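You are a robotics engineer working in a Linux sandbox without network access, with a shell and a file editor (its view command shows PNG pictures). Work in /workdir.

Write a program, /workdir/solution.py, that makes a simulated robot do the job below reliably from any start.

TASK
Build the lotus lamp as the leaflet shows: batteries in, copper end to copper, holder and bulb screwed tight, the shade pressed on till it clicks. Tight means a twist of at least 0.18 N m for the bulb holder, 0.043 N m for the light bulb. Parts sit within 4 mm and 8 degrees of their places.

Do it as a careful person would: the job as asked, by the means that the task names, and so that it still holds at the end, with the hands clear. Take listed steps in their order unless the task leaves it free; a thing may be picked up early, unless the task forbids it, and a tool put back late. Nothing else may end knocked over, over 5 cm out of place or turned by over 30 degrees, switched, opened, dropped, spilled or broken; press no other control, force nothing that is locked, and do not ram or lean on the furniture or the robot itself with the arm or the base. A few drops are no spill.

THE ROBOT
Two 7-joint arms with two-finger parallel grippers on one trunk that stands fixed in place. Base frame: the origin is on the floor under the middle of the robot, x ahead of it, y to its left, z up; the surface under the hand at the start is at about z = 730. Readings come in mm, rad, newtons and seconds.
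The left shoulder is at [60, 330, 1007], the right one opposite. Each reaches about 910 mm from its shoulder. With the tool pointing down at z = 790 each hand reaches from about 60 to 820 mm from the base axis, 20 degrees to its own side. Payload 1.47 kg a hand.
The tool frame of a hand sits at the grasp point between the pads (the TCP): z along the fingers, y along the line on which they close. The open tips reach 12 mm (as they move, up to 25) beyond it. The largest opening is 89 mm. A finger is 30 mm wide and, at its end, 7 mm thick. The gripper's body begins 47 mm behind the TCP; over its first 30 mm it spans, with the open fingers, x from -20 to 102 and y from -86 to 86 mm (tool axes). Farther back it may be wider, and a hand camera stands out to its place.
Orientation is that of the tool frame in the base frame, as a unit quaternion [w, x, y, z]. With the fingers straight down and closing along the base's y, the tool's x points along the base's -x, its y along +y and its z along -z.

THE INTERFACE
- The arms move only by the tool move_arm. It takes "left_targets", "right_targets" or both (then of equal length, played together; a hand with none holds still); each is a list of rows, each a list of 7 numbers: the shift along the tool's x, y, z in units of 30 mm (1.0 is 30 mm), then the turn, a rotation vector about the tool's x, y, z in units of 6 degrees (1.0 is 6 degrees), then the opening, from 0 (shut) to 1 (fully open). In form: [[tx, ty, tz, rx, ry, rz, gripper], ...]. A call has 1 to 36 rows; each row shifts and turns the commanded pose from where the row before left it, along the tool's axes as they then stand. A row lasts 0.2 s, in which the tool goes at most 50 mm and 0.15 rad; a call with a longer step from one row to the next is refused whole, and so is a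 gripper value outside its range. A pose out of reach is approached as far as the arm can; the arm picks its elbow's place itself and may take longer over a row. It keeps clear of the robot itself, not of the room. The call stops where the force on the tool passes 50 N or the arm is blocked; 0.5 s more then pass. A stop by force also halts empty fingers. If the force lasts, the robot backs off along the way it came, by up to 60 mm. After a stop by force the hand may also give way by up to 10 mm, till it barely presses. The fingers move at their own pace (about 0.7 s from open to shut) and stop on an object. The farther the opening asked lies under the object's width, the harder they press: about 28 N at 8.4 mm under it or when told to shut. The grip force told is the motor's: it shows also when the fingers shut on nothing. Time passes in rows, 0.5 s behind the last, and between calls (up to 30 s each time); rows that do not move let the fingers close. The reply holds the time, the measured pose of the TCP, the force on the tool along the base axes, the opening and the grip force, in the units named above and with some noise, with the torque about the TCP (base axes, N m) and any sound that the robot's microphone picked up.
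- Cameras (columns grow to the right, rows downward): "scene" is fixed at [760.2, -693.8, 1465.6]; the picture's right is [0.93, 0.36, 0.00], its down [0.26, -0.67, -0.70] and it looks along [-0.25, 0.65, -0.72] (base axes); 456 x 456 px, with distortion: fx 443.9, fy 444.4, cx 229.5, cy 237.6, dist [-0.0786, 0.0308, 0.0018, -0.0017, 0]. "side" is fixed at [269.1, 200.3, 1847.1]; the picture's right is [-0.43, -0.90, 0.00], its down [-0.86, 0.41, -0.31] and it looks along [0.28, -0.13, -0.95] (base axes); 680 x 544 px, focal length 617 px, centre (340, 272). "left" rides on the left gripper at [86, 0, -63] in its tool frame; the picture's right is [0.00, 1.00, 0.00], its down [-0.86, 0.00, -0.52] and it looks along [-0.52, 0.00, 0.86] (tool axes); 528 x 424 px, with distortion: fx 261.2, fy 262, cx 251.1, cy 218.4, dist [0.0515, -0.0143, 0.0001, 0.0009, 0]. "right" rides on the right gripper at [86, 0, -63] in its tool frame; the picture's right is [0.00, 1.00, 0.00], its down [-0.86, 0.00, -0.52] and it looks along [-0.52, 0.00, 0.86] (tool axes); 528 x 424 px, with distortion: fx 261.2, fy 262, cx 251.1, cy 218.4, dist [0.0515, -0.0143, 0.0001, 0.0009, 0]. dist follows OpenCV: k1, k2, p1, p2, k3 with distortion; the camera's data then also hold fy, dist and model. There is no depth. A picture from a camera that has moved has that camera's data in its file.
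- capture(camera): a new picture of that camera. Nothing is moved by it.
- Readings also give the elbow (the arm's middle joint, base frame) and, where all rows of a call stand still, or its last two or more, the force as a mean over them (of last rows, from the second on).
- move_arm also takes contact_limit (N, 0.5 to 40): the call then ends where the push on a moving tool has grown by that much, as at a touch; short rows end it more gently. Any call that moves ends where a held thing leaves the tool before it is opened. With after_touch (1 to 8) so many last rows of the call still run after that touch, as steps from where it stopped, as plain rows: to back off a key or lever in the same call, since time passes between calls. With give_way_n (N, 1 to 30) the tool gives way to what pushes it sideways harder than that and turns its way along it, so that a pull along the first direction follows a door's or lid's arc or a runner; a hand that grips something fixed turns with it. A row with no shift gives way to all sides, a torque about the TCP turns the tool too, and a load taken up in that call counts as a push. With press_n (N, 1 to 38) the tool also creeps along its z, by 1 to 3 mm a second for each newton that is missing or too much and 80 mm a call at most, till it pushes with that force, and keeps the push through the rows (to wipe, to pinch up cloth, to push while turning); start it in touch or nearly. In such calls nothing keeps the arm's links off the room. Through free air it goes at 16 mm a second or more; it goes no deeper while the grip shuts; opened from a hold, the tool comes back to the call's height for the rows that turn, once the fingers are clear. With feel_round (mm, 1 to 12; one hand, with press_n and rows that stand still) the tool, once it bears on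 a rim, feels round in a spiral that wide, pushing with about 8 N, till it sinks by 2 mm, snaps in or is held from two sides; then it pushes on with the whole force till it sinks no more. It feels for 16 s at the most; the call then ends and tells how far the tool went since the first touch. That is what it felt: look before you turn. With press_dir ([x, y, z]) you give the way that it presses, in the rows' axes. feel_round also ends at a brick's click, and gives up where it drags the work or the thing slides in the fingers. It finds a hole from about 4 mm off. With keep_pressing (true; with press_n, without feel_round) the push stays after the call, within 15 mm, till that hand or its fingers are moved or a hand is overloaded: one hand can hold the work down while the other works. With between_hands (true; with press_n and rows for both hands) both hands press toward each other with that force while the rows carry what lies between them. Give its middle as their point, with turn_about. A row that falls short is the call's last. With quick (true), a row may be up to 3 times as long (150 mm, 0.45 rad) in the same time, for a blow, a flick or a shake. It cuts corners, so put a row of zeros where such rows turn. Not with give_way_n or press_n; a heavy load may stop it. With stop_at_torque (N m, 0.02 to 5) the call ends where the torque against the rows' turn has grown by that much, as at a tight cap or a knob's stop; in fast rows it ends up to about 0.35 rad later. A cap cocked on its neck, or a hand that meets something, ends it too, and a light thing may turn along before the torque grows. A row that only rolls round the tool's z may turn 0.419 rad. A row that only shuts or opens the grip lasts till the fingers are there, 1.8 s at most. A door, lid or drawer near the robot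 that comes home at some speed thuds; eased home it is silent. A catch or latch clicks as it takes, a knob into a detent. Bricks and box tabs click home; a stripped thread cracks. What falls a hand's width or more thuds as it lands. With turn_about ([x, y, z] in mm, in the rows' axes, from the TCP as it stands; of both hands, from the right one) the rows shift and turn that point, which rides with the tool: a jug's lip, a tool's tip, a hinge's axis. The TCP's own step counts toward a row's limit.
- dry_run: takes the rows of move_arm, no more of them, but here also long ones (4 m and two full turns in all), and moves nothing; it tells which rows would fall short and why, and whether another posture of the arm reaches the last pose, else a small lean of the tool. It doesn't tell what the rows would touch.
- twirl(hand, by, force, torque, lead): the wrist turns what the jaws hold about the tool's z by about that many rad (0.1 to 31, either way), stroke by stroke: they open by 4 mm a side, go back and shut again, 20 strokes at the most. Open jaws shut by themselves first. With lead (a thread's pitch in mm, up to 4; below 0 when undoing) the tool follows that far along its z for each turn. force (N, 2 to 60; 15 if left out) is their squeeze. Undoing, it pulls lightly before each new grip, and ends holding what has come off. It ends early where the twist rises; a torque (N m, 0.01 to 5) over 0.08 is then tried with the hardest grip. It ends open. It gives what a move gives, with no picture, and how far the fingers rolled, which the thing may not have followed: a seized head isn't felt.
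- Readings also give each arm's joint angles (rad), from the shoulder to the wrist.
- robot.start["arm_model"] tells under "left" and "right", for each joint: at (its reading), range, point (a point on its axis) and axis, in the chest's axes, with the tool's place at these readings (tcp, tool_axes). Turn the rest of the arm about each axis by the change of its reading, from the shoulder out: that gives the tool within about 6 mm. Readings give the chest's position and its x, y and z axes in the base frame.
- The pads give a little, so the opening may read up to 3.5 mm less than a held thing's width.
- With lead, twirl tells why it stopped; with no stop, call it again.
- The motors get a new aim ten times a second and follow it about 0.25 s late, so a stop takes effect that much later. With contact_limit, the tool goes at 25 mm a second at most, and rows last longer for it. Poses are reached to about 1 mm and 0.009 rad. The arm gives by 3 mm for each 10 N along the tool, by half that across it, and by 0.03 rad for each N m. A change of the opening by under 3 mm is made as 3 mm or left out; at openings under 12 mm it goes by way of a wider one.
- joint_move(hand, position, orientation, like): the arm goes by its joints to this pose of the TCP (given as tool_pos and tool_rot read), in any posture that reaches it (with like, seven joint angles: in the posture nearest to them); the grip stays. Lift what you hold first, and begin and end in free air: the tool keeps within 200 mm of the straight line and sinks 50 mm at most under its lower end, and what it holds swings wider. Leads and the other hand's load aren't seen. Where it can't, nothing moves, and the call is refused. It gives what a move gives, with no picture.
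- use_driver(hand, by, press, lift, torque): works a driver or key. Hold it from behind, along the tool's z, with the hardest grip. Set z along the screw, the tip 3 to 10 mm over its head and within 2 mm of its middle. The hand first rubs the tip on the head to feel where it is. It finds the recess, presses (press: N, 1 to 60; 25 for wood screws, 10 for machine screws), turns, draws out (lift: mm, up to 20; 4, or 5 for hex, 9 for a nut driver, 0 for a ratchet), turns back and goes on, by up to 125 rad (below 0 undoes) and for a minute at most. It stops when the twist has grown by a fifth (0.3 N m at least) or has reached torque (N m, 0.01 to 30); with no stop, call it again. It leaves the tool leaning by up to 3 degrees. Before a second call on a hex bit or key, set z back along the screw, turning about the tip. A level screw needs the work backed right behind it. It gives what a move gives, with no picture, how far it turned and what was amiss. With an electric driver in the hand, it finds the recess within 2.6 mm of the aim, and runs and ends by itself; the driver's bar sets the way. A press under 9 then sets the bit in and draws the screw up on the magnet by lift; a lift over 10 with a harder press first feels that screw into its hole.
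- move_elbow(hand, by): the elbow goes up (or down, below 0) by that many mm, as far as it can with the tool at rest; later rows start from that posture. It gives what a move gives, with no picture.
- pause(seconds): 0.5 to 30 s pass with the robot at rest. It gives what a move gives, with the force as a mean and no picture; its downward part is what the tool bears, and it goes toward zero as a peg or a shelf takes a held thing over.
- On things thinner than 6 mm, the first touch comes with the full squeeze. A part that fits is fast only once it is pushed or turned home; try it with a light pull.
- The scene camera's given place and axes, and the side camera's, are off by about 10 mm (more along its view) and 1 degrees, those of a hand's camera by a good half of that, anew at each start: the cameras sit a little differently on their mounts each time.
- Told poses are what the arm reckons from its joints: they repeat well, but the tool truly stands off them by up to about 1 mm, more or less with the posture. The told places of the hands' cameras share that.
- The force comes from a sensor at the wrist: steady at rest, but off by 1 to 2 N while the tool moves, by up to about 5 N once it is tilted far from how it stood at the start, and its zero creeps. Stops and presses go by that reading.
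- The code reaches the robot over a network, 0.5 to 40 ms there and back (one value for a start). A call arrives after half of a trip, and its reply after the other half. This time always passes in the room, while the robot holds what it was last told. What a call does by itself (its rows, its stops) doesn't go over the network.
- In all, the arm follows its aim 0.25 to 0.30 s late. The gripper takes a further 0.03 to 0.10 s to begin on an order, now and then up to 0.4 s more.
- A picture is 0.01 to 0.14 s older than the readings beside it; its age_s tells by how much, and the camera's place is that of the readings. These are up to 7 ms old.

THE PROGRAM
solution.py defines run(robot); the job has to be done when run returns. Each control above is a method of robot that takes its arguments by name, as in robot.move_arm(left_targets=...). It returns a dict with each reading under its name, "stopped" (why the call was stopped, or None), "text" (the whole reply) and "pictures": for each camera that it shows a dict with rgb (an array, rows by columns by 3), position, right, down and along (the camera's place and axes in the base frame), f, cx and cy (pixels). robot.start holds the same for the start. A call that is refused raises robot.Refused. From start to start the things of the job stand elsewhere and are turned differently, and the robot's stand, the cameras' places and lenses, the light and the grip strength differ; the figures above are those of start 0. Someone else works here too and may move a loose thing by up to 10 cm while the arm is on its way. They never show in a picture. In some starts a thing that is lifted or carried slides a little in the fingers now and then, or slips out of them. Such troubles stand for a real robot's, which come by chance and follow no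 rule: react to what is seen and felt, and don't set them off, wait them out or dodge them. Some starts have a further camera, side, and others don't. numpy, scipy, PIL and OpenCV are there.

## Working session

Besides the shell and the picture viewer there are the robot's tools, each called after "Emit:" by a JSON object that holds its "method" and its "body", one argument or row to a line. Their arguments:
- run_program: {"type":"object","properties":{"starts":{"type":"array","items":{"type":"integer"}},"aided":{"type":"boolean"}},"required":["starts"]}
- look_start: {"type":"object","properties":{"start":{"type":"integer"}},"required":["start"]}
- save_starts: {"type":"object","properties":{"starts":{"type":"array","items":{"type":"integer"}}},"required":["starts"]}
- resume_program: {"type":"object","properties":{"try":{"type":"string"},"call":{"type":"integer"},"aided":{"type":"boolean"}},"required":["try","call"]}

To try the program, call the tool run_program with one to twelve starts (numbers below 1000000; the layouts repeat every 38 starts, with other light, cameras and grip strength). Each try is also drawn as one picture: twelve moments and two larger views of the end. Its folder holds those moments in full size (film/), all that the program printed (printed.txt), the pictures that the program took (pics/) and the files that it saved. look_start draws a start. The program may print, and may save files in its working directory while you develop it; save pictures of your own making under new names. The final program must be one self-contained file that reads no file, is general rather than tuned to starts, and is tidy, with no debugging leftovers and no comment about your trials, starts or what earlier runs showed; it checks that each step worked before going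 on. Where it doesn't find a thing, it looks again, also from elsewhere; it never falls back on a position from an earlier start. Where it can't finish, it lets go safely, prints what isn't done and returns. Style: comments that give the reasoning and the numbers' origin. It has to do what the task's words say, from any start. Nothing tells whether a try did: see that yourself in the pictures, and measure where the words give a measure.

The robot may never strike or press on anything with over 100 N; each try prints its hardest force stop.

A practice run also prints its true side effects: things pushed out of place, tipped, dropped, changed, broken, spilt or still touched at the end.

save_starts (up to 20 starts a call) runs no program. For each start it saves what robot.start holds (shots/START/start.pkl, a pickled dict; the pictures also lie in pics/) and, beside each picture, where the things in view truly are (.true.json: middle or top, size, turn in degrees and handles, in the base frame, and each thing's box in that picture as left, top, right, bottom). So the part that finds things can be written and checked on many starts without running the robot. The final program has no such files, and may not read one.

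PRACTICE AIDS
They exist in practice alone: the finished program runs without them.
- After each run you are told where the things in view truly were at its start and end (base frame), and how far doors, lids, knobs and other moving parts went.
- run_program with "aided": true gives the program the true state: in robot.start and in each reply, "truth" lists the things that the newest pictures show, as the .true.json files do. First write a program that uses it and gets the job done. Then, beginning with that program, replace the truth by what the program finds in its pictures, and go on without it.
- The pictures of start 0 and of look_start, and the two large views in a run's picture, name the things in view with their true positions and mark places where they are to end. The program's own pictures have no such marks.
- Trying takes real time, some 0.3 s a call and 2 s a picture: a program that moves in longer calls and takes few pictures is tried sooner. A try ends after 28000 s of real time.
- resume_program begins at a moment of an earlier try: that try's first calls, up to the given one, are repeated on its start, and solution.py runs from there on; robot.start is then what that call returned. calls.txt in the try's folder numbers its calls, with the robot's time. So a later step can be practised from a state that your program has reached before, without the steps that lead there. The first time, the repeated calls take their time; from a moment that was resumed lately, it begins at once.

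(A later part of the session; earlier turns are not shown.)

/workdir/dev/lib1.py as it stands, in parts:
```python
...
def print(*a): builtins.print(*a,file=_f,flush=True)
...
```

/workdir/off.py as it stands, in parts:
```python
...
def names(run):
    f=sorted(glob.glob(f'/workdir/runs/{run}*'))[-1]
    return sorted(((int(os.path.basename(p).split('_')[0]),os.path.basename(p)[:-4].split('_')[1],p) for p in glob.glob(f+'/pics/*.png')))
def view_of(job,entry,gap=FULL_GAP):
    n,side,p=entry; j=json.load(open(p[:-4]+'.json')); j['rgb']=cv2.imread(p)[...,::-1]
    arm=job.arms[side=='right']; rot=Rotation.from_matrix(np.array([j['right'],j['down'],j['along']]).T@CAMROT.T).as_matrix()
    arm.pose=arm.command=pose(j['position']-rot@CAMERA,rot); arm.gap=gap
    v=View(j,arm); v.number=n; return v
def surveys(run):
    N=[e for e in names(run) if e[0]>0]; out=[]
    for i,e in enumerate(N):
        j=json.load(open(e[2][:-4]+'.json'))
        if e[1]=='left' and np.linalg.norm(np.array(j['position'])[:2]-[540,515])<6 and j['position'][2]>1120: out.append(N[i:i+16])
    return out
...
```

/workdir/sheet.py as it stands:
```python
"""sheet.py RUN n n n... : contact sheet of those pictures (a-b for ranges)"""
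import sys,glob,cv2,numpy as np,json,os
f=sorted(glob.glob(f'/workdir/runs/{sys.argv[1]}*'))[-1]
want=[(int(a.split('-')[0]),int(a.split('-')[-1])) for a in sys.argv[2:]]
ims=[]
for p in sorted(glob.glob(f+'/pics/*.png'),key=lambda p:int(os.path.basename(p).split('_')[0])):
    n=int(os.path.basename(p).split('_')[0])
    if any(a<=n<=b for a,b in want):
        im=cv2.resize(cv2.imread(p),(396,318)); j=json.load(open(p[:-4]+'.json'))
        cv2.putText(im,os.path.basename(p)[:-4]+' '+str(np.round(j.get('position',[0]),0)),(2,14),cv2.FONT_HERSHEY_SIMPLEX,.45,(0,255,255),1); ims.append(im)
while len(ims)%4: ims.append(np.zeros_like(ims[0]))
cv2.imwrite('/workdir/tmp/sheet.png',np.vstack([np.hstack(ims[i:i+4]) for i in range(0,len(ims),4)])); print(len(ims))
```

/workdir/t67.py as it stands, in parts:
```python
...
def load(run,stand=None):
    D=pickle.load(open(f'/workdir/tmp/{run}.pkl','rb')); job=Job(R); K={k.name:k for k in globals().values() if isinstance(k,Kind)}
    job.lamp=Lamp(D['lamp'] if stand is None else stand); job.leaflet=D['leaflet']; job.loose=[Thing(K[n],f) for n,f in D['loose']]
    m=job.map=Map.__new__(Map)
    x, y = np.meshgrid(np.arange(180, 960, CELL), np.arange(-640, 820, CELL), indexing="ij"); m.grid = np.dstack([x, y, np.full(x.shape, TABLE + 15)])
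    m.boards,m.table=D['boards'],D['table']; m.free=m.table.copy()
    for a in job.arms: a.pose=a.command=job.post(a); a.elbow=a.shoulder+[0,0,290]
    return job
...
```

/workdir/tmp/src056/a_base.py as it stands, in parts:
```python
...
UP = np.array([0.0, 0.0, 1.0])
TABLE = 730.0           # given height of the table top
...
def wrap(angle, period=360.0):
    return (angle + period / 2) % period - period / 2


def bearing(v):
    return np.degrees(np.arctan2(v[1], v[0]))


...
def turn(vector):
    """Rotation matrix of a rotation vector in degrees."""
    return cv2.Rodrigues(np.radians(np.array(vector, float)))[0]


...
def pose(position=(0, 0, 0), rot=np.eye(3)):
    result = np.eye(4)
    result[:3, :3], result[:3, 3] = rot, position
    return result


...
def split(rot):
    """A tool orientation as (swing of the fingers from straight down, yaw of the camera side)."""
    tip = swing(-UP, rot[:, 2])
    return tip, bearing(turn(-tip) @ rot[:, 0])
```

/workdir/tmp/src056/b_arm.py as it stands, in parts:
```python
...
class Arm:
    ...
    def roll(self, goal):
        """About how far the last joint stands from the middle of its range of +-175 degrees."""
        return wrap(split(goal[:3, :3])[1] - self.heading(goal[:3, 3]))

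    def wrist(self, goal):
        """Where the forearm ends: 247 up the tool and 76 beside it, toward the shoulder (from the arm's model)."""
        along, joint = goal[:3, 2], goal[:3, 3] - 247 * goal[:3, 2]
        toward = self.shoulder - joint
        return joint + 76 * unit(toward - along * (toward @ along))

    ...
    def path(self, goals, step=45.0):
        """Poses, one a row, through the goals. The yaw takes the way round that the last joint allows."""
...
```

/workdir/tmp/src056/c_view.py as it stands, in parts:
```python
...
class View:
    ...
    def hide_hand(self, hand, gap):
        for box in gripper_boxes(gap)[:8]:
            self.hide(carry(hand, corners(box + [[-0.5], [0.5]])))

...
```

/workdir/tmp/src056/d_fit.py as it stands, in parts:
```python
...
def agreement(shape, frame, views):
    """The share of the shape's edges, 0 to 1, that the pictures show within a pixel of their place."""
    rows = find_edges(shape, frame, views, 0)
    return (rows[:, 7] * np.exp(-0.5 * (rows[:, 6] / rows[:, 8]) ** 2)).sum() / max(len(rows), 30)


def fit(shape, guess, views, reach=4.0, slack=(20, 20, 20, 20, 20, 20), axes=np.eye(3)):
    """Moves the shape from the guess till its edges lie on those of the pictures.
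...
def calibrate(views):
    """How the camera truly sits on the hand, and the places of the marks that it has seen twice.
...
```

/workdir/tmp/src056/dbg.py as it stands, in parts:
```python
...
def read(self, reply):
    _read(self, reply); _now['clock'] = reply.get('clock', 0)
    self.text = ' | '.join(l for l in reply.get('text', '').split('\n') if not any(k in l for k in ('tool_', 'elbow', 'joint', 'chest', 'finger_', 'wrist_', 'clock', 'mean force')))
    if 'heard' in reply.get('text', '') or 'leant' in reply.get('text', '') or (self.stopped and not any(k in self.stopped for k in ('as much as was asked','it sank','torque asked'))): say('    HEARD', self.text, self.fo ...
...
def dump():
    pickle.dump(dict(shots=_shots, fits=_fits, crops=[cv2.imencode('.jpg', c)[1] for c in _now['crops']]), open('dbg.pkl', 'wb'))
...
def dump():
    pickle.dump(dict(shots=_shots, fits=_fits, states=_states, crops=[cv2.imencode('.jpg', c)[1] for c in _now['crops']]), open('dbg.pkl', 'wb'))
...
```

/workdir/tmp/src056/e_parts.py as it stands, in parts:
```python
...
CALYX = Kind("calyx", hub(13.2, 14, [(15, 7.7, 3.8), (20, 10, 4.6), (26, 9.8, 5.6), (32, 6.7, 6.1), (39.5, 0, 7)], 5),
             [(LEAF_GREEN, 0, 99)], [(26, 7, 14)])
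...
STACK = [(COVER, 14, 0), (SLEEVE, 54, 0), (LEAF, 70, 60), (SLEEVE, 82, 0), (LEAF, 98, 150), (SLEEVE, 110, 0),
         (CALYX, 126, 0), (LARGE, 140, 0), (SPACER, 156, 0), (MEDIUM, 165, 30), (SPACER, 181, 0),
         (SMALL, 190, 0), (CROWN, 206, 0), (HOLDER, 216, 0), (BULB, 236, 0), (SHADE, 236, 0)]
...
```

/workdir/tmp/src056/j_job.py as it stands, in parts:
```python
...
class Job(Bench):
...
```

```bash
cd /workdir && cat src/c_view.py src/d_fit.py
```

```text
# ---------------------------------------------------------------- pictures

class View:
    """A picture of a hand's camera with the camera's corrected place."""

    def __init__(self, picture, arm):
        self.rgb = np.ascontiguousarray(picture["rgb"], np.uint8)
        self.focal = np.array([picture["f"], picture.get("fy", picture["f"])], float)
        self.centre = np.array([picture["cx"], picture["cy"]], float)
        self.dist = np.array(picture.get("dist", [0] * 5), float)
        axes = Rotation.from_matrix(np.array([picture["right"], picture["down"], picture["along"]]).T)
        self.told = pose(picture["position"], axes.as_matrix())
        self.hand, self.gap = arm.pose, arm.gap
        self.correct(arm.mount)
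        # Logarithms make contrast independent of the light's strength: brightness, red-green, yellow-blue.
        log = np.log(cv2.GaussianBlur(self.rgb.astype(np.float32), (0, 0), 0.6) + 16)
        red, green, blue = cv2.split(log)
        self.tones = np.dstack([log.mean(2), 1.3 * (red - green), 1.3 * ((red + green) / 2 - blue)])

    def correct(self, mount):
        frame = self.told @ small_move(mount)
        self.eye, self.axes = frame[:3, 3], frame[:3, :3]
        self.clear = np.zeros(self.rgb.shape[:2], np.uint8)
        self.clear[3:-3, 3:-3] = 1
        self.hide_hand(self.hand, self.gap)

    def hide(self, points):
        """Leaves out the part of the picture that a convex thing with these corners covers."""
        points = points[(points - self.eye) @ self.axes[:, 2] > 15]
        if len(points) > 2:
            cv2.fillConvexPoly(self.clear, cv2.convexHull(np.round(self.project(points)).astype(np.int32)), 0)

    def hide_hand(self, hand, gap):
        for box in gripper_boxes(gap)[:8]:
            self.hide(carry(hand, corners(box + [[-0.5], [0.5]])))

    def shows(self, points):
        column, row = np.clip(np.round(self.project(points)).astype(int), 0, np.array(self.clear.shape[::-1]) - 1).T
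        return self.clear[row, column].T > 0

    def project(self, points):
        q = (points - self.eye) @ self.axes
        depth = np.maximum(q[..., 2], 1e-3)
        x, y = np.clip(q[..., 0] / depth, -2, 2), np.clip(q[..., 1] / depth, -2, 2)
        k1, k2, p1, p2, k3 = self.dist
        r = np.minimum(x * x + y * y, 3)
        bent = [x * k + 2 * p1 * x * y + p2 * (r + 2 * x * x), y * k + p1 * (r + 2 * y * y) + 2 * p2 * x * y]
        return np.stack(bent, -1) * self.focal + self.centre

    def rays(self, pixels):
        """Unit directions of these pixels in the camera's own axes."""
        flat = ((pixels - self.centre) / self.focal).reshape(-1, 1, 2)
        flat = cv2.undistortPoints(flat, np.eye(3), self.dist).reshape(-1, 2)
        return unit(np.c_[flat, np.ones(len(flat))])

    def sample(self, image, points):
        """Values of the image where a 2D array of points shows; 0 outside the picture."""
        return cv2.remap(image, self.project(points).astype(np.float32), None, cv2.INTER_LINEAR)


# ---------------------------------------------------------------- shapes and their fit to pictures

def spaced(line, step):
    """Points about a step apart along a broken line, and the line's direction at each."""
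    points, ways = [], []
    for a, b in zip(line[:-1], line[1:]):
        count = max(1, round(np.linalg.norm(b - a) / step))
        points.append(a + (np.arange(count)[:, None] + 0.5) / count * (b - a))
        ways.append(np.tile(unit(b - a), (count, 1)))
    return np.vstack(points), np.vstack(ways)


def circle(radius, height, step):
    angles = np.linspace(0, 2 * np.pi, int(np.clip(2 * np.pi * radius / step, 12, 90)) + 1)
    return np.c_[radius * np.cos(angles), radius * np.sin(angles), np.full(len(angles), height)]


def box_edges(low, high):
    """Rows of point and the normals of the two faces that meet there, along the edges of a box."""
    box, rows = np.array([low, high], float), []
    for axis, i, j in itertools.product(range(3), (0, 1), (0, 1)):
        first, second = (axis + 1) % 3, (axis + 2) % 3
        ends = box.copy()
        ends[:, first], ends[:, second] = box[i, first], box[j, second]
        rows += [[point, (2 * i - 1) * np.eye(3)[first], (2 * j - 1) * np.eye(3)[second]]
                 for point in spaced(ends, 2.5)[0]]
    return np.array(rows)


class Shape:
    """A body turned about z from a profile of (radius, height), with what stands out from it.

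    rings are its sharp round edges; petal is half the rim of one of its fold petals;
    blocks are boxes on it, each there four times, mirrored in x and y.
    """

    def __init__(self, profile, rings, petal=(), fold=1, blocks=()):
        self.profile, self.petal, self.fold = np.array(profile, float), np.array(petal, float), fold
        self.middle = np.array([0, 0, self.profile[[0, -1], 1].mean()])
        wall, ways = spaced(self.profile, 2.0)
        slopes = np.arctan2(-ways[:, 0], ways[:, 1])
        # At a rounded outer corner the outline stays while the normal sweeps from one wall to the next.
        legs = np.diff(self.profile, axis=0)
        legs = np.arctan2(-legs[:, 0], legs[:, 1])
        for corner, before, after in zip(self.profile[1:], legs, legs[1:]):
            if tuple(corner) not in rings:
                sweep = np.arange(before, after, 0.08)[1:]
                wall, slopes = np.vstack([wall, np.tile(corner, (len(sweep), 1))]), np.r_[slopes, sweep]
        self.wall = np.c_[wall, np.cos(slopes), np.sin(slopes)]
        self.blocks = [np.sort(np.array(block) * [x, y, 1], axis=0)
                       for block in blocks for x in (1, -1) for y in (1, -1)]
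        self.creases = np.vstack([np.zeros((0, 3, 3))] + [box_edges(*block) for block in self.blocks])
        lines = [self.petal * [1, side, 1] @ turn(UP * 360 * k / fold).T
                 for k in range(fold) for side in (1, -1) if len(petal)]
        lines += [circle(*ring, 2.0) for ring in rings]
        self.points, self.ways = (np.vstack(column) for column in zip(*(spaced(line, 3.0) for line in lines)))

    def surface(self):
        """Points about 3 mm apart all over the shape."""
        skin = np.vstack([[0, self.profile[0, 1]], self.profile, [0, self.profile[-1, 1]]])
        points = [circle(radius, height, 3.0) for radius, height in np.vstack([spaced(skin, 3.0)[0], self.profile])]
        points += [self.creases[:, 0]]
        if len(self.petal):
            rim = spaced(np.vstack([[10, 5, 3], self.petal]), 3.0)[0]       # petals spring from low on the hub
            # Across its width a petal is cupped, by 0.27 of its half width.
            blade = np.array([(x, y * t, z - 0.27 * y * (1 - t * t))
                              for x, y, z in rim for t in np.linspace(-1, 1, int(y / 1.5) + 2)])
            points += [blade @ turn(UP * 360 * k / self.fold).T for k in range(self.fold)]
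        return np.vstack(points)

    def edges(self, eye):
        """The edge points that an eye sees, and for each the direction across the edge."""
        radius, height, out, up = self.wall.T
        cosine = (radius * out - up * (eye[2] - height)) / np.maximum(out * np.hypot(*eye[:2]), 1e-6)
        grazed = abs(cosine) < 1
        angle = np.arctan2(eye[1], eye[0]) + np.r_[np.arccos(cosine[grazed]), -np.arccos(cosine[grazed])]
        radius, height, out, up = np.tile(self.wall[grazed], (2, 1)).T
        facing = (self.creases[:, 1:] * (eye - self.creases[:, :1])).sum(2) > 0
        outline = self.creases[facing[:, 0] != facing[:, 1]]
        sharp = np.vstack([self.points, outline[:, 0]])
        ways = np.vstack([self.ways, np.cross(outline[:, 1], outline[:, 2])])
        points = np.vstack([np.c_[radius * np.cos(angle), radius * np.sin(angle), height], sharp])
        normals = np.vstack([np.c_[out * np.cos(angle), out * np.sin(angle), up], unit(np.cross(ways, sharp - eye))])
        sight = points[:, None] + unit(eye - points)[:, None] * np.array([[1, 2, 4, 7, 11, 16, 22, 30]]).T
        body = np.interp(sight[..., 2] + 0.02, self.profile[:, 1], self.profile[:, 0], 0, 0)
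        seen = (np.hypot(sight[..., 0], sight[..., 1]) > body - 0.25).all(1)
        for low, high in self.blocks:
            seen &= ~((sight > low + 0.05) & (sight < high - 0.05)).all(2).any(1)
        return points[seen], normals[seen]


class Lines:
    """Straight edges, each given by its ends, which can be fitted like a shape."""

    def __init__(self, ends, step):
        self.points, self.ways = (np.vstack(column) for column in zip(*(spaced(pair, step) for pair in ends)))
        self.middle = self.points.mean(0)

    def edges(self, eye):
        return self.points, unit(np.cross(self.ways, self.points - eye))


def find_edges(shape, frame, views, reach):
    """Looks up to reach mm across each edge of the shape for an edge in the pictures.

    Returns rows of point, normal, offset of the edge found, its weight (0 to 1) and the pixel size.
    """
    steps = np.linspace(-1, 1, 25)
    rows = [np.zeros((0, 9))]
    for view in views:
        points, normals = shape.edges(carry(inverse(frame), view.eye))
        points, normals = carry(frame, points), normals @ frame[:3, :3].T
        clear = view.shows(points)
        points, normals = points[clear], normals[clear]
        if not len(points):
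            continue
        pixel = np.linalg.norm(points - view.eye, axis=1) / view.focal[0]
        span = np.maximum(reach, 1.5 * pixel)
        line = points[:, None] + normals[:, None] * (span[:, None] * steps)[..., None]
        half = (normals * 0.7 * pixel[:, None])[:, None]
        rise = np.linalg.norm(view.sample(view.tones, line + half) - view.sample(view.tones, line - half), axis=2)
        peak = np.zeros_like(rise)
        peak[:, 1:-1] = (rise[:, 1:-1] >= rise[:, :-2]) & (rise[:, 1:-1] > rise[:, 2:])
        each, best = np.arange(len(rise)), np.clip(np.argmax(peak * np.sqrt(rise) * np.exp(-steps ** 2), 1), 1, 23)
        before, top, after = (rise[each, best + k] for k in (-1, 0, 1))
        between = np.clip(0.5 * (before - after) / np.minimum(before - 2 * top + after, -1e-6), -0.5, 0.5)
        # Grain makes steps of about 0.03 in the tones; from 0.18 on an edge is beyond doubt.
        weight = np.clip((top - 0.03) / 0.15, 0, 1) * peak[each, best]
        rows.append(np.c_[points, normals, (steps[best] + between / 12) * span, weight, pixel])
    return np.vstack(rows)


def agreement(shape, frame, views):
    """The share of the shape's edges, 0 to 1, that the pictures show within a pixel of their place."""
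    rows = find_edges(shape, frame, views, 0)
    return (rows[:, 7] * np.exp(-0.5 * (rows[:, 6] / rows[:, 8]) ** 2)).sum() / max(len(rows), 30)


def fit(shape, guess, views, reach=4.0, slack=(20, 20, 20, 20, 20, 20), axes=np.eye(3)):
    """Moves the shape from the guess till its edges lie on those of the pictures.

    slack tells how far the guess may be wrong: mm along the axes, then degrees about them.
    """
    both = np.kron(np.eye(2), axes)
    stiffness = both @ np.diag(np.r_[slack[:3], np.radians(slack[3:])] ** -2.0) @ both.T
    frame = guess
    for span in reach * np.array([1, 1, 0.7, 0.7, 0.5, 0.35, 0.25, 0.2]):
        rows = find_edges(shape, frame, views, span)
        centre = carry(frame, shape.middle)
        slopes = np.c_[rows[:, 3:6], np.cross(rows[:, :3] - centre, rows[:, 3:6])]
        offset, weight, pixel = rows[:, 6:].T
        strayed = np.r_[centre - carry(guess, shape.middle), np.radians(turn_vector(frame[:3, :3] @ guess[:3, :3].T))]
        change = np.zeros(6)
        for narrowing in (2, 3, 4, 5):
            misfit = (offset - slopes @ change) * narrowing / np.maximum(span, 2 * pixel)
            trust = weight / (1 + misfit ** 2) / (2 * pixel) ** 2
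            change = np.linalg.solve(slopes.T @ (slopes * trust[:, None]) + stiffness,
                                     slopes.T @ (trust * offset) - stiffness @ strayed)
        frame = pose(centre + change[:3], turn(np.degrees(change[3:]))) @ shifted(frame, -centre)
    return frame


# ---------------------------------------------------------------- how a camera sits on its hand

# The outline of an open finger as the camera sees it, in the tool frame: its end, the pad's end and far side, its back.
FINGER = np.array([[(15, 47, 10.4), (15, 50.5, 10.4)], [(10, 44.5, 10.8), (-10, 44.5, 10.8)],
                   [(-14.6, 44.5, 6), (-14.6, 44.5, -20)], [(15, 51.8, 8), (15, 51.8, -2)]])
FINGERS = Lines(np.concatenate([FINGER, FINGER * [1, -1, 1]]), 1.0)


def small_move(six):
    """The pose of a shift in mm and a rotation vector in degrees."""
    return pose(six[:3], turn(six[3:]))


def shared_marks(views):
    """Marks that show in two pictures: for each, the pictures' numbers and the rays in their cameras' axes."""
    sift, matcher = cv2.SIFT_create(contrastThreshold=0.015), cv2.BFMatcher()
    found = []
    for number, view in enumerate(views):
        marks, looks = sift.detectAndCompute(cv2.cvtColor(view.rgb, cv2.COLOR_RGB2GRAY), None)
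        if len(marks) > 10:
            # OpenCV's SIFT reports its marks a quarter of a pixel too far right and down.
            found.append((number, view.rays(np.array([mark.pt for mark in marks]) - 0.25), looks))
    pairs = [((a[0], b[0]), (a[1][best.queryIdx], b[1][best.trainIdx]))
             for a, b in itertools.combinations(found, 2)
             for best, second in matcher.knnMatch(a[2], b[2], 2)
             if best.distance < 0.7 * second.distance
             and a[1][best.queryIdx] @ b[1][best.trainIdx] < 0.9999]    # the fingers never move in the picture
    if len(pairs) < 60:
        raise Trouble("the pictures show too little to check the camera")
    return (np.array(column) for column in zip(*pairs))


def calibrate(views):
    """How the camera truly sits on the hand, and the places of the marks that it has seen twice.

    With the right mount the two rays to a mark meet. That tells its turn; the fingers tell its place.
    """
    numbers, rays = shared_marks(views)
    # The given errors of the mount, then those of the arm's pose for each picture.
    spread = np.vstack([[6, 6, 9, 0.6, 0.6, 0.6]] + [[0.6, 0.6, 0.6, 0.1, 0.1, 0.1]] * len(views))

    def lines(errors):
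        mount, *strays = errors.reshape(-1, 6) * spread
        cameras = np.array([view.told @ small_move(mount + stray) for view, stray in zip(views, strays)])[numbers]
        return cameras[..., :3, 3], (cameras[..., :3, :3] @ rays[..., None])[..., 0]

    def misses(errors):
        eyes, ways = lines(errors)
        normals = np.cross(unit(eyes[:, 1] - eyes[:, 0])[:, None], ways)
        return views[0].focal[0] * (normals[:, 0] * ways[:, 1]).sum(1) / np.linalg.norm(normals, axis=(1, 2))

    def residuals(errors, pixels):
        off = misses(errors) / pixels
        return np.r_[np.sign(off) * np.sqrt(np.log1p(off ** 2)), errors]      # false pairs count little

    errors = np.zeros(spread.size)
    for pixels in (5, 2, 0.8, 0.35):
        errors = least_squares(residuals, errors, args=(pixels,), max_nfev=25).x
    mounts = []
    for view in views:
        view.correct(errors[:6] * spread[0])
        view.clear[:] = 1
        seen = fit(FINGERS, view.hand, [view], 5.0, (5, 5, 5, 0.1, 0.1, 0.1), view.hand[:3, :3])
        mount = inverse(view.told) @ view.hand @ inverse(seen) @ pose(view.eye, view.axes)
        mounts.append(np.r_[mount[:3, 3], turn_vector(mount[:3, :3])])

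    eyes, ways = lines(errors)
    across = np.cross(ways[:, 0], ways[:, 1])
    square = np.maximum((across ** 2).sum(1), 1e-9)
    depth = (np.cross(eyes[:, 1] - eyes[:, 0], ways[:, 1]) * across).sum(1) / square
    sure = (abs(misses(errors)) < 0.5) & (square > 0.02) & (depth > 0)
    say("  mounts sd", np.std(mounts, axis=0), "marks", errors[:6] * spread[0], sure.sum())  # DBG
    return np.median(mounts, axis=0), (eyes[:, 0] + ways[:, 0] * depth[:, None])[sure]
```

```bash
cd /workdir && python sheet.py 056_start278 515-529 577-590; python - <<'EOF'
exec(open('/workdir/off.py').read())
job=Job(R)
for e in names('056_start278'):
    if 515<=e[0]<=529 or 577<=e[0]<=600:
        v=view_of(job,e); a=job.arms[e[1]=='right']; print(e[:2],a.pose[:3,3],a.pose[:3,2],round(split(a.pose[:3,:3])[1]),round(a.roll(a.pose)),a.wrist(a.pose))
EOF
```

```text
8
(515, 'left') [553.83 297.61 828.11] [-0.32  0.29 -0.9 ] 37 41 [ 562.15  230.03 1077.41]
(519, 'left') [506.61 362.13 827.94] [ 0.17 -0.39 -0.9 ] 35 31 [ 391.39  437.84 1046.52]
(522, 'left') [540.24 337.52 807.99] [-0.01 -0.01 -1.  ] 0 0 [ 466.48  339.55 1055.66]
(586, 'left') [ 479.05  541.92 1055.91] [ 0.24 -0.11 -0.97] -24 -51 [ 354.45  533.77 1282.17]
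(588, 'left') [ 481.19  291.39 1054.88] [ 0.23  0.13 -0.97] 29 35 [ 351.6   267.32 1277.17]
(590, 'left') [ 597.02  285.71 1054.36] [ 0.76 -0.2  -0.62] -15 -10 [ 360.51  328.22 1149.44]
(592, 'left') [ 481.64   96.88 1054.95] [ 0.4   0.15 -0.91] 20 49 [ 321.77   99.5  1257.98]
(594, 'left') [ 691.77  128.42 1054.38] [ 0.61 -0.07 -0.79] -7 10 [ 485.78  170.66 1204.61]
(596, 'left') [ 682.98  342.84 1055.36] [ 0.46 -0.23 -0.86] -25 -26 [ 501.02  389.57 1232.82]
(598, 'left') [ 593.5   342.78 1055.35] [-0. -0. -1.] 2 0 [ 517.65  340.98 1302.39]
(600, 'left') [ 669.9   505.7  1054.84] [ 0.38  0.35 -0.86] 43 26 [ 509.7   407.97 1232.52]
```

View /workdir/tmp/sheet.png

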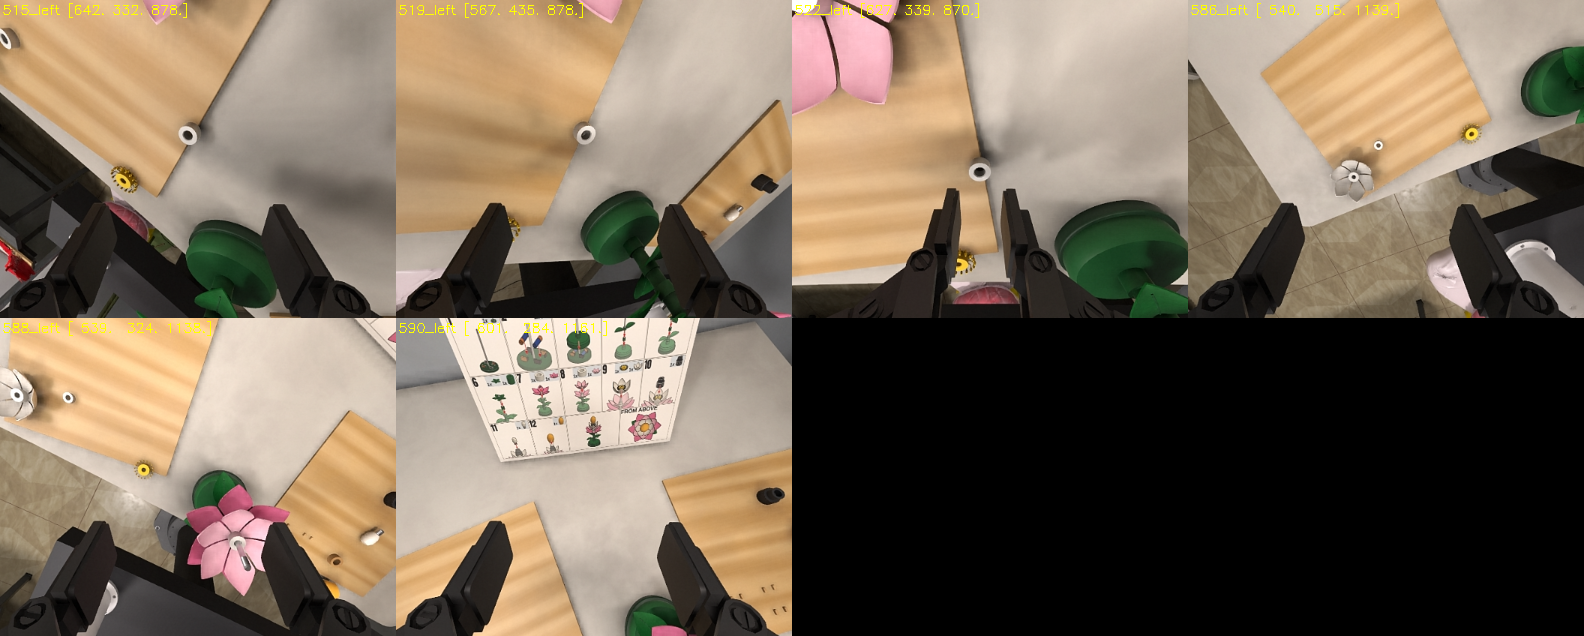

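```bash
cd /workdir && python sheet.py 056_start278 552-584; python - <<'EOF'
exec(open('/workdir/off.py').read())
job=Job(R)
for e in names('056_start278'):
    if 545<=e[0]<=585 or 620<=e[0]<=660:
        v=view_of(job,e); a=job.arms[e[1]=='right']; print(e[:2],a.pose[:3,3],a.pose[:3,2],round(split(a.pose[:3,:3])[1]),round(a.roll(a.pose)),a.wrist(a.pose))
EOF
ls runs/056_start278/pics | head -8; cat runs/056_start278/pics/$(ls runs/056_start278/pics | grep json | sed -n 100p)
```

```text
8
(545, 'left') [618.91 371.27 843.33] [ 0.19  0.45 -0.87] 6 1 [ 497.33  272.75 1048.99]
(548, 'left') [604.28 464.3  844.23] [ 0.32 -0.36 -0.88] 12 -1 [ 457.65  519.61 1049.72]
(552, 'left') [649.1  425.25 814.68] [ 0.01 -0.01 -1.  ] 10 1 [ 571.19  414.28 1060.85]
(562, 'right') [ 437.31  -25.   1059.86] [ 0.    0.34 -0.94] -90 -129 [ 378.05 -154.63 1275.42]
(563, 'left') [ 438.3   189.97 1007.21] [-0.    0.01 -1.  ] -87 -67 [ 367.13  214.02 1254.48]
(567, 'right') [ 437.21  -25.   1059.96] [ 0.    0.34 -0.94] -90 -129 [ 377.93 -154.65 1275.51]
(570, 'right') [ 437.31  -25.   1059.86] [ 0.    0.34 -0.94] -90 -129 [ 378.05 -154.63 1275.42]
(571, 'left') [438.39 189.9  993.83] [-0.    0.01 -1.  ] -87 -67 [ 367.31  214.24 1241.09]
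(572, 'right') [ 437.31  -25.   1059.86] [ 0.    0.34 -0.94] -90 -129 [ 378.05 -154.63 1275.42]
(576, 'left') [448.49 469.09 798.61] [ 0.27  0.61 -0.74] 106 86 [309.64 335.52 970.85]
(626, 'left') [ 437.66  273.73 1046.02] [ 0.1  -0.47 -0.88] -17 -8 [ 338.87  398.95 1249.36]
(629, 'left') [ 382.75  126.91 1045.2 ] [ 0.38  0.29 -0.88] -24 8 [ 226.69   97.88 1249.13]
(630, 'right') [ 439.51  -24.77 1060.39] [ 0.    0.35 -0.94] -90 -129 [ 379.32 -155.13 1275.27]
(634, 'left') [449.4  469.11 798.2 ] [ 0.27  0.61 -0.74] 106 86 [309.19 336.05 969.72]
(637, 'left') [503.48 476.52 798.6 ] [-0.42  0.52 -0.74] 89 71 [ 537.9   329.71 1008.47]
(640, 'left') [467.44 540.81 808.31] [ 0.    0.02 -1.  ] 0 -27 [ 399.15  501.81 1054.48]
(650, 'right') [ 439.41  -24.78 1060.39] [ 0.    0.35 -0.94] -90 -129 [ 379.23 -155.12 1275.27]
(651, 'left') [437.76 189.02 999.14] [-0. -0. -1.] -86 -66 [ 366.72  216.05 1246.14]
(655, 'right') [ 439.52  -24.77 1060.39] [ 0.    0.35 -0.94] -90 -129 [ 379.34 -155.13 1275.27]
(658, 'right') [ 439.5   -24.77 1060.39] [ 0.    0.35 -0.94] -90 -129 [ 379.36 -155.13 1275.28]
(659, 'left') [438.05 188.9  994.99] [-0.  0. -1.] -87 -66 [ 367.26  215.23 1242.14]
(660, 'right') [ 439.51  -24.77 1060.39] [ 0.    0.35 -0.94] -90 -129 [ 379.34 -155.13 1275.27]
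000_left.json
000_left.png
000_right.json
000_right.png
000_scene.json
000_scene.png
000_side.json
000_side.png
{"position": [733.4, -124.0, 889.6], "right": [0.6916, -0.6332, -0.3475], "down": [-0.7222, -0.6078, -0.33], "along": [-0.0023, 0.4792, -0.8777], "f": 261.2, "cx": 251.1, "cy": 218.4, "fy": 262.0, "dist": [0.0515, -0.0143, 0.0001, 0.0009, 0], "model": "radial", "age_s": 0.105}
```

View /workdir/tmp/sheet.png

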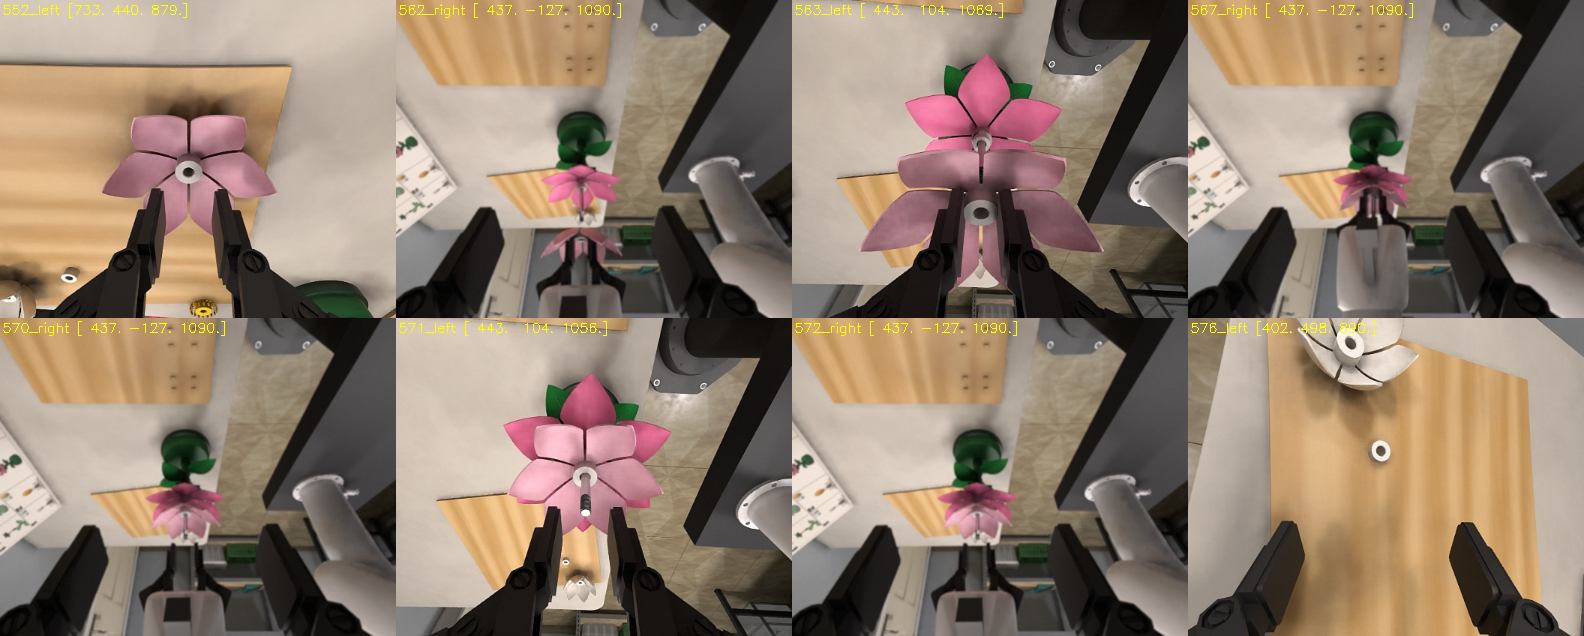

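```bash
cd /workdir && cat > t69.py <<'EOF'
exec(open('/workdir/off.py').read())
def say(*a): pass
run=sys.argv[1]; x,y,yaw=map(float,sys.argv[2:5])
S=surveys(run); job=Job(R)
cache=f'/workdir/tmp/{run}_mounts.pkl'
if os.path.exists(cache): M=pickle.load(open(cache,'rb'))
else:
    M=[calibrate([view_of(job,e) for e in S[0][8*k:8*k+8]])[0] for k in (0,1)]; pickle.dump(M,open(cache,'wb'))
for a,m in zip(job.arms,M): a.mount=m
foot=pose([x,y,TABLE],turn(UP*yaw))
N=[e for e in names(run) if e[0]>0]
toothed=[(k,s,w) for k,s,w in STACK if k.period]
for e,f in zip(N,N[1:]):
    if f[0]!=e[0]+1 or e[1]==f[1]: continue
    vw=view_of(job,e); aw=job.arms[e[1]=='right']; pw=aw.pose
    v=view_of(job,f,30); a=job.arms[f[1]=='right']
    if np.linalg.norm(pw[:2,3]-[x,y+215*aw.sign])>30 or np.linalg.norm(a.pose[:2,3]-[x,y])>60: continue
    vw.hide_hand(a.pose,30)
    out=[]
    for k,s,w in toothed:
        best=(0,0)
        for by in ((0,36) if k is CALYX else (0,)):
            g=foot@pose(UP*s,turn(UP*(w-90+by)))
            for d in (0,-8,8):
                fr=fit(k.shape,g@pose(rot=turn(UP*d)),[vw,v],4.0,(2,2,2,1,1,10)); sc=agreement(k.shape,fr,[vw,v])
                if sc>best[0]+.02: best=(sc,wrap(bearing(fr[:3,0])-bearing(g[:3,0]),k.period))
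        out.append('%5.1f(%.2f)'%(best[1],best[0]) if best[0]>.25 else '     -     ')
    print(e[0],f[1][0],round(a.pose[2,3]),' '.join(out),flush=True)
EOF
(python t69.py 056_start271 534.4 76.4 -23 > tmp/y271.txt &  python t69.py 056_start272 485 116 -26 > tmp/y272.txt & python t69.py 056_start274 435.5 84 -37 > tmp/y274.txt & python t69.py 056_start280 480 139.5 -22 > tmp/y280.txt & wait); for s in 271 272 274 280; do echo $s; cat tmp/y$s.txt; done; nproc
```

```text
271
197 r 1030  -9.4(0.27)   9.6(0.25)      -           -           -           -     
208 r 993   0.3(0.32)      -           -           -           -       -0.7(0.25)
232 r 1007  -1.0(0.33)      -           -           -           -           -     
241 r 993   0.5(0.30)      -           -           -           -           -     
266 r 1002  -9.3(0.31)  -7.6(0.27)  -8.1(0.27)  -2.5(0.27)      -       -1.9(0.33)
274 r 995   0.3(0.46)  -2.3(0.32)  -9.1(0.26)  -3.5(0.26)      -        0.5(0.25)
300 r 1005  -8.2(0.47)  -3.9(0.26)      -           -           -           -     
308 r 995 -10.2(0.38)  -8.5(0.28)      -           -           -           -     
333 r 1001  -8.6(0.32)  -2.4(0.26)   9.5(0.28)  -5.9(0.28)      -       -0.8(0.34)
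341 r 995  -4.4(0.41)  -1.2(0.54)   1.7(0.34)  -0.4(0.30)      -        0.5(0.30)
363 r 999 -13.4(0.39)   5.9(0.44)  -3.7(0.29)  -2.6(0.26)      -      -11.4(0.28)
371 r 995   3.2(0.34) -10.0(0.39)  -2.0(0.30)  -2.6(0.25)      -        1.5(0.25)
403 l 1005   0.3(0.39)   1.9(0.39)  -4.4(0.38)  -5.5(0.26)      -       -3.2(0.26)
411 l 996   0.8(0.38)   5.1(0.36)  12.6(0.80)      -           -           -     
426 l 996 -10.1(0.40)   1.3(0.42)  16.8(0.77)      -           -       -1.0(0.25)
448 l 1010   0.3(0.29)  -1.9(0.26) -18.6(0.41)      -           -           -     
456 l 995   2.3(0.29)   2.1(0.28)  -0.5(0.30)   0.6(0.30)      -           -     
469 l 996   6.7(0.36)   1.7(0.33)  -1.2(0.36)  -0.3(0.31)   1.7(0.27)      -     
491 l 1000   2.1(0.25)   4.6(0.28)  -3.0(0.33)  -7.1(0.31)      -       -0.6(0.27)
499 l 995  -1.1(0.29)   2.7(0.27)  -0.9(0.35)  -0.3(0.26)      -           -     
523 l 1010   2.1(0.28)      -       -7.7(0.28)      -           -           -     
531 l 994   2.4(0.28)   3.0(0.29)  -9.6(0.37)      -      -12.9(0.33)      -     
543 l 995  -8.6(0.26)   1.3(0.27)  -1.8(0.27)      -       -8.9(0.33)      -     
565 l 1000  -5.0(0.30)      -       -2.4(0.28)      -        4.3(0.35)      -     
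573 l 995  -6.1(0.26)   2.5(0.25)   2.3(0.27)      -        6.4(0.26)      -     
597 l 1011   1.0(0.25)   3.0(0.27)   1.8(0.33)      -       -1.5(0.29)      -     
605 l 995   1.1(0.25)   2.1(0.27)  11.0(0.31)      -       11.2(0.30)  14.5(0.41)
627 l 1006  -0.9(0.26)   1.5(0.27)  -9.5(0.33)      -        2.1(0.28)   9.6(0.42)
635 l 1002   0.1(0.27)   1.2(0.30)  -6.1(0.32)      -       -1.2(0.29)   9.8(0.39)
666 r 1027  -2.2(0.32)  11.2(0.36)   3.5(0.34)   7.0(0.26)   1.5(0.33)   0.7(0.36)
673 r 1002  -0.3(0.27)   9.8(0.29) -10.4(0.29)   6.3(0.28)   1.7(0.29)  -0.3(0.35)
684 r 1015   0.3(0.32)  -6.7(0.33)  -1.2(0.28)   0.4(0.25) -10.6(0.33)   1.9(0.30)
728 l 1022  -9.0(0.41)  -0.6(0.43)   2.7(0.47)   0.3(0.34)  -5.8(0.41)  -1.2(0.43)
735 l 1016   9.4(0.40)   1.6(0.45)  12.1(0.48)   0.8(0.37)  -1.0(0.39)  -0.2(0.38)
746 l 1047  -2.0(0.25)   1.0(0.28)   0.2(0.35)  -0.0(0.28) -12.0(0.36)  11.7(0.37)
789 r 1054   1.1(0.37)  13.4(0.47)  11.9(0.45)  -2.6(0.39)  -9.2(0.41)  -2.8(0.31)
799 r 1042   3.0(0.37)  13.1(0.47)  10.7(0.43)  -2.7(0.34)  -7.5(0.41)  -5.5(0.29)
272
200 r 1029      -           -           -           -           -           -     
210 r 995      -           -        4.1(0.26)      -           -           -     
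306 l 982 -10.1(0.32)   9.9(0.27)   2.8(0.25)  -1.4(0.29)      -       -9.1(0.35)
316 l 996 -10.6(0.33)   9.8(0.25) -14.8(0.28)  -1.9(0.30)      -       -0.3(0.29)
351 r 1005      -           -           -           -           -       -0.2(0.27)
359 r 995   1.2(0.41)  -1.4(0.26)   2.2(0.28)   0.7(0.25)      -        9.7(0.28)
383 r 1004   4.7(0.37)  -5.6(0.27)      -           -           -           -     
392 r 995  -9.9(0.34)  -4.7(0.28)  10.5(0.25)      -           -           -     
434 l 1003  -9.0(0.40) -11.0(0.34)   1.4(0.27)   0.5(0.27) -11.7(0.28)  -1.2(0.38)
444 l 994  -6.9(0.42)   9.9(0.55)   0.6(0.38)  -1.4(0.27)      -       -0.4(0.31)
481 r 1002   2.0(0.37)   7.9(0.44)   9.1(0.40)      -           -           -     
489 r 995   2.3(0.37)   8.7(0.39)   4.9(0.41)  -5.6(0.25)      -           -     
524 l 1005  -0.7(0.40)  10.0(0.40)   3.7(0.32)      -           -        2.2(0.32)
532 l 995  -1.3(0.37)  10.7(0.39)  11.6(0.76)      -           -        9.2(0.29)
556 l 1008  -5.9(0.39)  -1.7(0.29)  10.8(0.54)      -           -        9.5(0.26)
564 l 995  -4.4(0.31)   8.9(0.28)   5.9(0.36)  -1.0(0.31)      -           -     
586 l 1000  -2.8(0.31)   7.7(0.30)  -7.9(0.38)  -0.8(0.34)      -        1.0(0.28)
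594 l 990   2.4(0.29)  -9.0(0.29)   8.6(0.33)   1.2(0.29)      -       13.3(0.32)
618 l 1008   7.4(0.32)  -5.3(0.29) -13.0(0.33)   0.4(0.26)      -        2.8(0.29)
627 l 992  -1.7(0.28)  -5.0(0.27)  -8.7(0.30)      -        1.9(0.34)      -     
640 l 995   0.9(0.32)  -8.1(0.29)  -5.0(0.31)      -       -0.6(0.35)      -     
661 l 1001   3.1(0.33)  -7.1(0.28)   7.9(0.33)      -        0.2(0.34)      -     
669 l 995   3.8(0.36)  -7.2(0.27)   1.3(0.30)      -        2.1(0.26)      -     
693 l 1011   2.4(0.32)  -6.3(0.28)   8.2(0.33)      -        2.4(0.27)  -3.6(0.26)
701 l 995   3.5(0.34)  -4.1(0.30)   2.0(0.37)      -       10.2(0.30)   1.6(0.36)
723 l 1006   1.8(0.29)  -0.7(0.33)  13.7(0.34)  -0.6(0.27)   9.8(0.30)  -2.9(0.34)
730 l 1002   2.1(0.37)  -0.3(0.33)   0.0(0.34)   0.2(0.25)   0.6(0.33)  -8.2(0.36)
761 r 1031   2.9(0.27)   4.3(0.33)   1.7(0.43)   2.1(0.31)  -0.2(0.38)  13.7(0.43)
769 r 999   0.2(0.26)   6.5(0.34)  -0.5(0.41)   0.4(0.30)  -1.2(0.40)   0.3(0.38)
780 r 1016 -12.3(0.31)   7.4(0.33)  -0.8(0.35)   7.8(0.27)  -0.3(0.36)   9.3(0.38)
801 r 1022   1.3(0.39)   7.9(0.44)   5.4(0.55)   0.7(0.37)   1.0(0.41)   9.0(0.41)
808 r 1015   5.5(0.38)   7.3(0.44)   6.1(0.54)   2.6(0.38)  -2.8(0.42)  16.9(0.51)
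819 r 1046   0.3(0.31)  -2.1(0.32)  -1.5(0.37)  -1.3(0.26)  -8.1(0.32)  10.2(0.34)
841 r 1053   0.7(0.36)   7.9(0.41)  -8.1(0.52)   2.1(0.37)  -1.9(0.40)  11.5(0.38)
850 r 1040  11.0(0.37)   7.5(0.42)   2.2(0.53)   2.8(0.37)   0.5(0.40)  10.5(0.37)
274
199 r 1029  -0.6(0.29)      -           -           -           -           -     
209 r 995   0.7(0.28)      -           -           -           -           -     
246 l 1006   6.0(0.26)      -           -           -           -           -     
254 l 993      -           -           -           -           -       -0.8(0.26)
345 r 1004   2.4(0.27)      -           -           -           -           -     
354 r 995   3.2(0.41)      -           -           -           -           -     
378 r 1005  -8.5(0.41)      -           -           -           -           -     
386 r 995  -9.4(0.34)      -           -           -           -           -     
410 r 1005   1.4(0.30)      -           -           -           -           -     
418 r 995   1.2(0.31)   6.5(0.41)  -0.6(0.27)      -           -           -     
440 r 999   3.4(0.36) -13.1(0.42)  -8.7(0.28)      -           -           -     
449 r 995   6.3(0.31)   0.0(0.36)  10.8(0.27)      -           -           -     
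480 l 1005  -9.0(0.33)   6.1(0.41)  -1.0(0.34)      -           -           -     
488 l 996   7.8(0.33)   1.2(0.36)  13.9(0.76)      -           -           -     
510 l 1007   8.2(0.32)   7.7(0.29)  13.8(0.50)      -           -           -     
518 l 995      -       -5.6(0.28)   8.4(0.30)  -1.1(0.28)      -           -     
540 l 1000      -           -        0.0(0.25)  -0.1(0.30)      -       -4.9(0.29)
548 l 995   0.6(0.26)      -        1.6(0.26)   2.2(0.26)      -       -2.6(0.27)
579 l 1012      -           -       11.5(0.26)      -           -           -     
587 l 996   9.9(0.31)   2.4(0.29)   1.0(0.28)      -        2.1(0.34)      -     
609 l 1000   3.5(0.29)   9.5(0.27)  10.6(0.27)      -       -0.3(0.34)      -     
617 l 992   4.8(0.28)   9.7(0.26)      -           -       -3.9(0.27)      -     
644 l 1012   4.9(0.31)   8.4(0.29)  11.1(0.28)      -           -           -     
652 l 995   5.8(0.30)   9.6(0.29) -11.6(0.28)      -           -       -0.0(0.35)
674 l 1006   2.9(0.34)  -9.0(0.28)   4.1(0.27)      -           -      -10.5(0.36)
682 l 997   4.3(0.32)  -4.5(0.26)  -1.1(0.30)      -       -1.7(0.27)   1.1(0.37)
713 r 1025   2.8(0.32)  -1.0(0.29)   0.9(0.30) -10.2(0.26)  -9.5(0.30)  -4.2(0.36)
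721 r 1002   2.2(0.33)  -3.9(0.27)  -5.8(0.32)      -      -10.7(0.31)  11.9(0.38)
732 r 1016   3.1(0.31)  -7.1(0.29)   6.2(0.30)      -        9.2(0.35) -12.0(0.35)
815 r 1028   0.6(0.31)   0.9(0.37)  -1.1(0.34)   2.7(0.36)   7.7(0.43)  -2.7(0.32)
823 r 1015  -8.7(0.34)   0.1(0.38)  -0.3(0.38)  -1.5(0.34)  11.4(0.43)   0.2(0.34)
834 r 1047   3.3(0.29)  -1.0(0.29)  -4.1(0.29)   0.9(0.25)  -1.3(0.28)   3.0(0.29)
854 r 1053  -9.6(0.32)   0.4(0.36)  -0.8(0.41)   0.9(0.32)   9.7(0.41)  -8.9(0.35)
863 r 1042  -3.6(0.29)   0.1(0.37)  -1.6(0.36)   0.7(0.35)   8.2(0.41)  -5.0(0.33)
280
248 r 1028  -6.3(0.27)      -           -           -           -           -     
259 r 992  -4.4(0.32)      -           -           -           -           -     
281 r 1004 -10.2(0.35)      -           -           -           -           -     
291 r 995  -9.7(0.30)      -           -           -           -           -     
388 r 1001 -10.9(0.34)  -2.1(0.25)   9.8(0.26)      -           -        3.0(0.30)
397 r 998 -10.4(0.55)   1.5(0.37)  -8.0(0.26)      -           -           -     
422 r 1005 -10.5(0.48)      -           -           -           -           -     
432 r 992  -9.1(0.42)  -1.8(0.27)      -           -           -           -     
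455 r 1004  -9.8(0.40)  -0.6(0.26)      -           -           -           -     
464 r 995  -1.5(0.32)  -0.7(0.38) -11.8(0.29)      -           -           -     
486 r 1000   0.8(0.37)   8.1(0.45)   1.5(0.30)      -           -           -     
494 r 995   1.2(0.35)   8.5(0.40) -10.3(0.34)      -           -           -     
525 l 1004  -4.5(0.39)  -2.1(0.36)  -1.0(0.32)      -           -        2.8(0.31)
534 l 996  -4.5(0.38)  -1.7(0.34)  13.9(0.76)      -           -       -6.7(0.26)
555 l 1007   1.2(0.37)   8.3(0.35)  14.8(0.55)      -           -           -     
564 l 995   1.8(0.29)  11.3(0.31)  12.8(0.32)  -0.8(0.29)      -           -     
585 l 1000   0.0(0.30) -11.3(0.30)   1.3(0.31) -11.4(0.33)      -        2.0(0.31)
593 l 995  -0.6(0.29) -10.5(0.30)  -0.1(0.32) -11.8(0.30)      -        0.9(0.31)
620 l 1008   0.3(0.30)  -9.3(0.33)  12.3(0.34)   0.1(0.27)      -       -2.1(0.29)
628 l 995  -0.5(0.33)  -9.9(0.32)   1.4(0.31)      -        1.3(0.34)      -     
650 l 1000  -0.1(0.32)  -9.4(0.30)   1.9(0.30)      -       -0.8(0.34)      -     
659 l 996  -0.7(0.32)  12.7(0.34)  -0.3(0.30)      -       -0.2(0.28)      -     
683 l 1010  -0.3(0.33)  11.1(0.30)   6.3(0.32)      -        1.2(0.27)      -     
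691 l 995  -1.7(0.32) -10.3(0.32)  12.4(0.34) -11.0(0.26)  10.1(0.31)   1.8(0.35)
713 l 1007   0.5(0.33)  -6.2(0.33)  11.1(0.33)   2.2(0.26)   3.0(0.31)   2.5(0.39)
721 l 1001   0.5(0.32)  -4.4(0.33)  12.6(0.38)   1.3(0.27)   1.8(0.35)   5.6(0.35)
752 r 1026   0.7(0.31)  -8.4(0.33)   9.2(0.33)  -0.0(0.26)   0.1(0.32)   3.2(0.35)
760 r 1001 -11.1(0.27)   2.2(0.28)  -8.8(0.30)  -1.8(0.25)   0.9(0.30)   8.3(0.39)
771 r 1016      -        1.1(0.28)   0.5(0.30)   9.7(0.26)  -1.1(0.31)   7.3(0.34)
815 l 1028  -0.8(0.41)  13.1(0.52)  13.9(0.48)   1.9(0.36)  -8.3(0.45)   1.9(0.39)
822 l 1016  -2.0(0.43)  12.6(0.52)  -1.5(0.46)   2.0(0.36)   0.4(0.42)   8.2(0.39)
833 l 1047  -0.8(0.30)  -1.9(0.32) -13.6(0.37)   0.2(0.26)  10.7(0.35)   9.1(0.30)
864 r 1054  -0.5(0.34)   2.4(0.38)   3.5(0.38)  -1.6(0.32)  -6.0(0.41)   9.5(0.32)
873 r 1042   0.1(0.30)  -8.4(0.37)  14.2(0.41)   6.1(0.35)  -7.8(0.44)   9.0(0.32)
2
```

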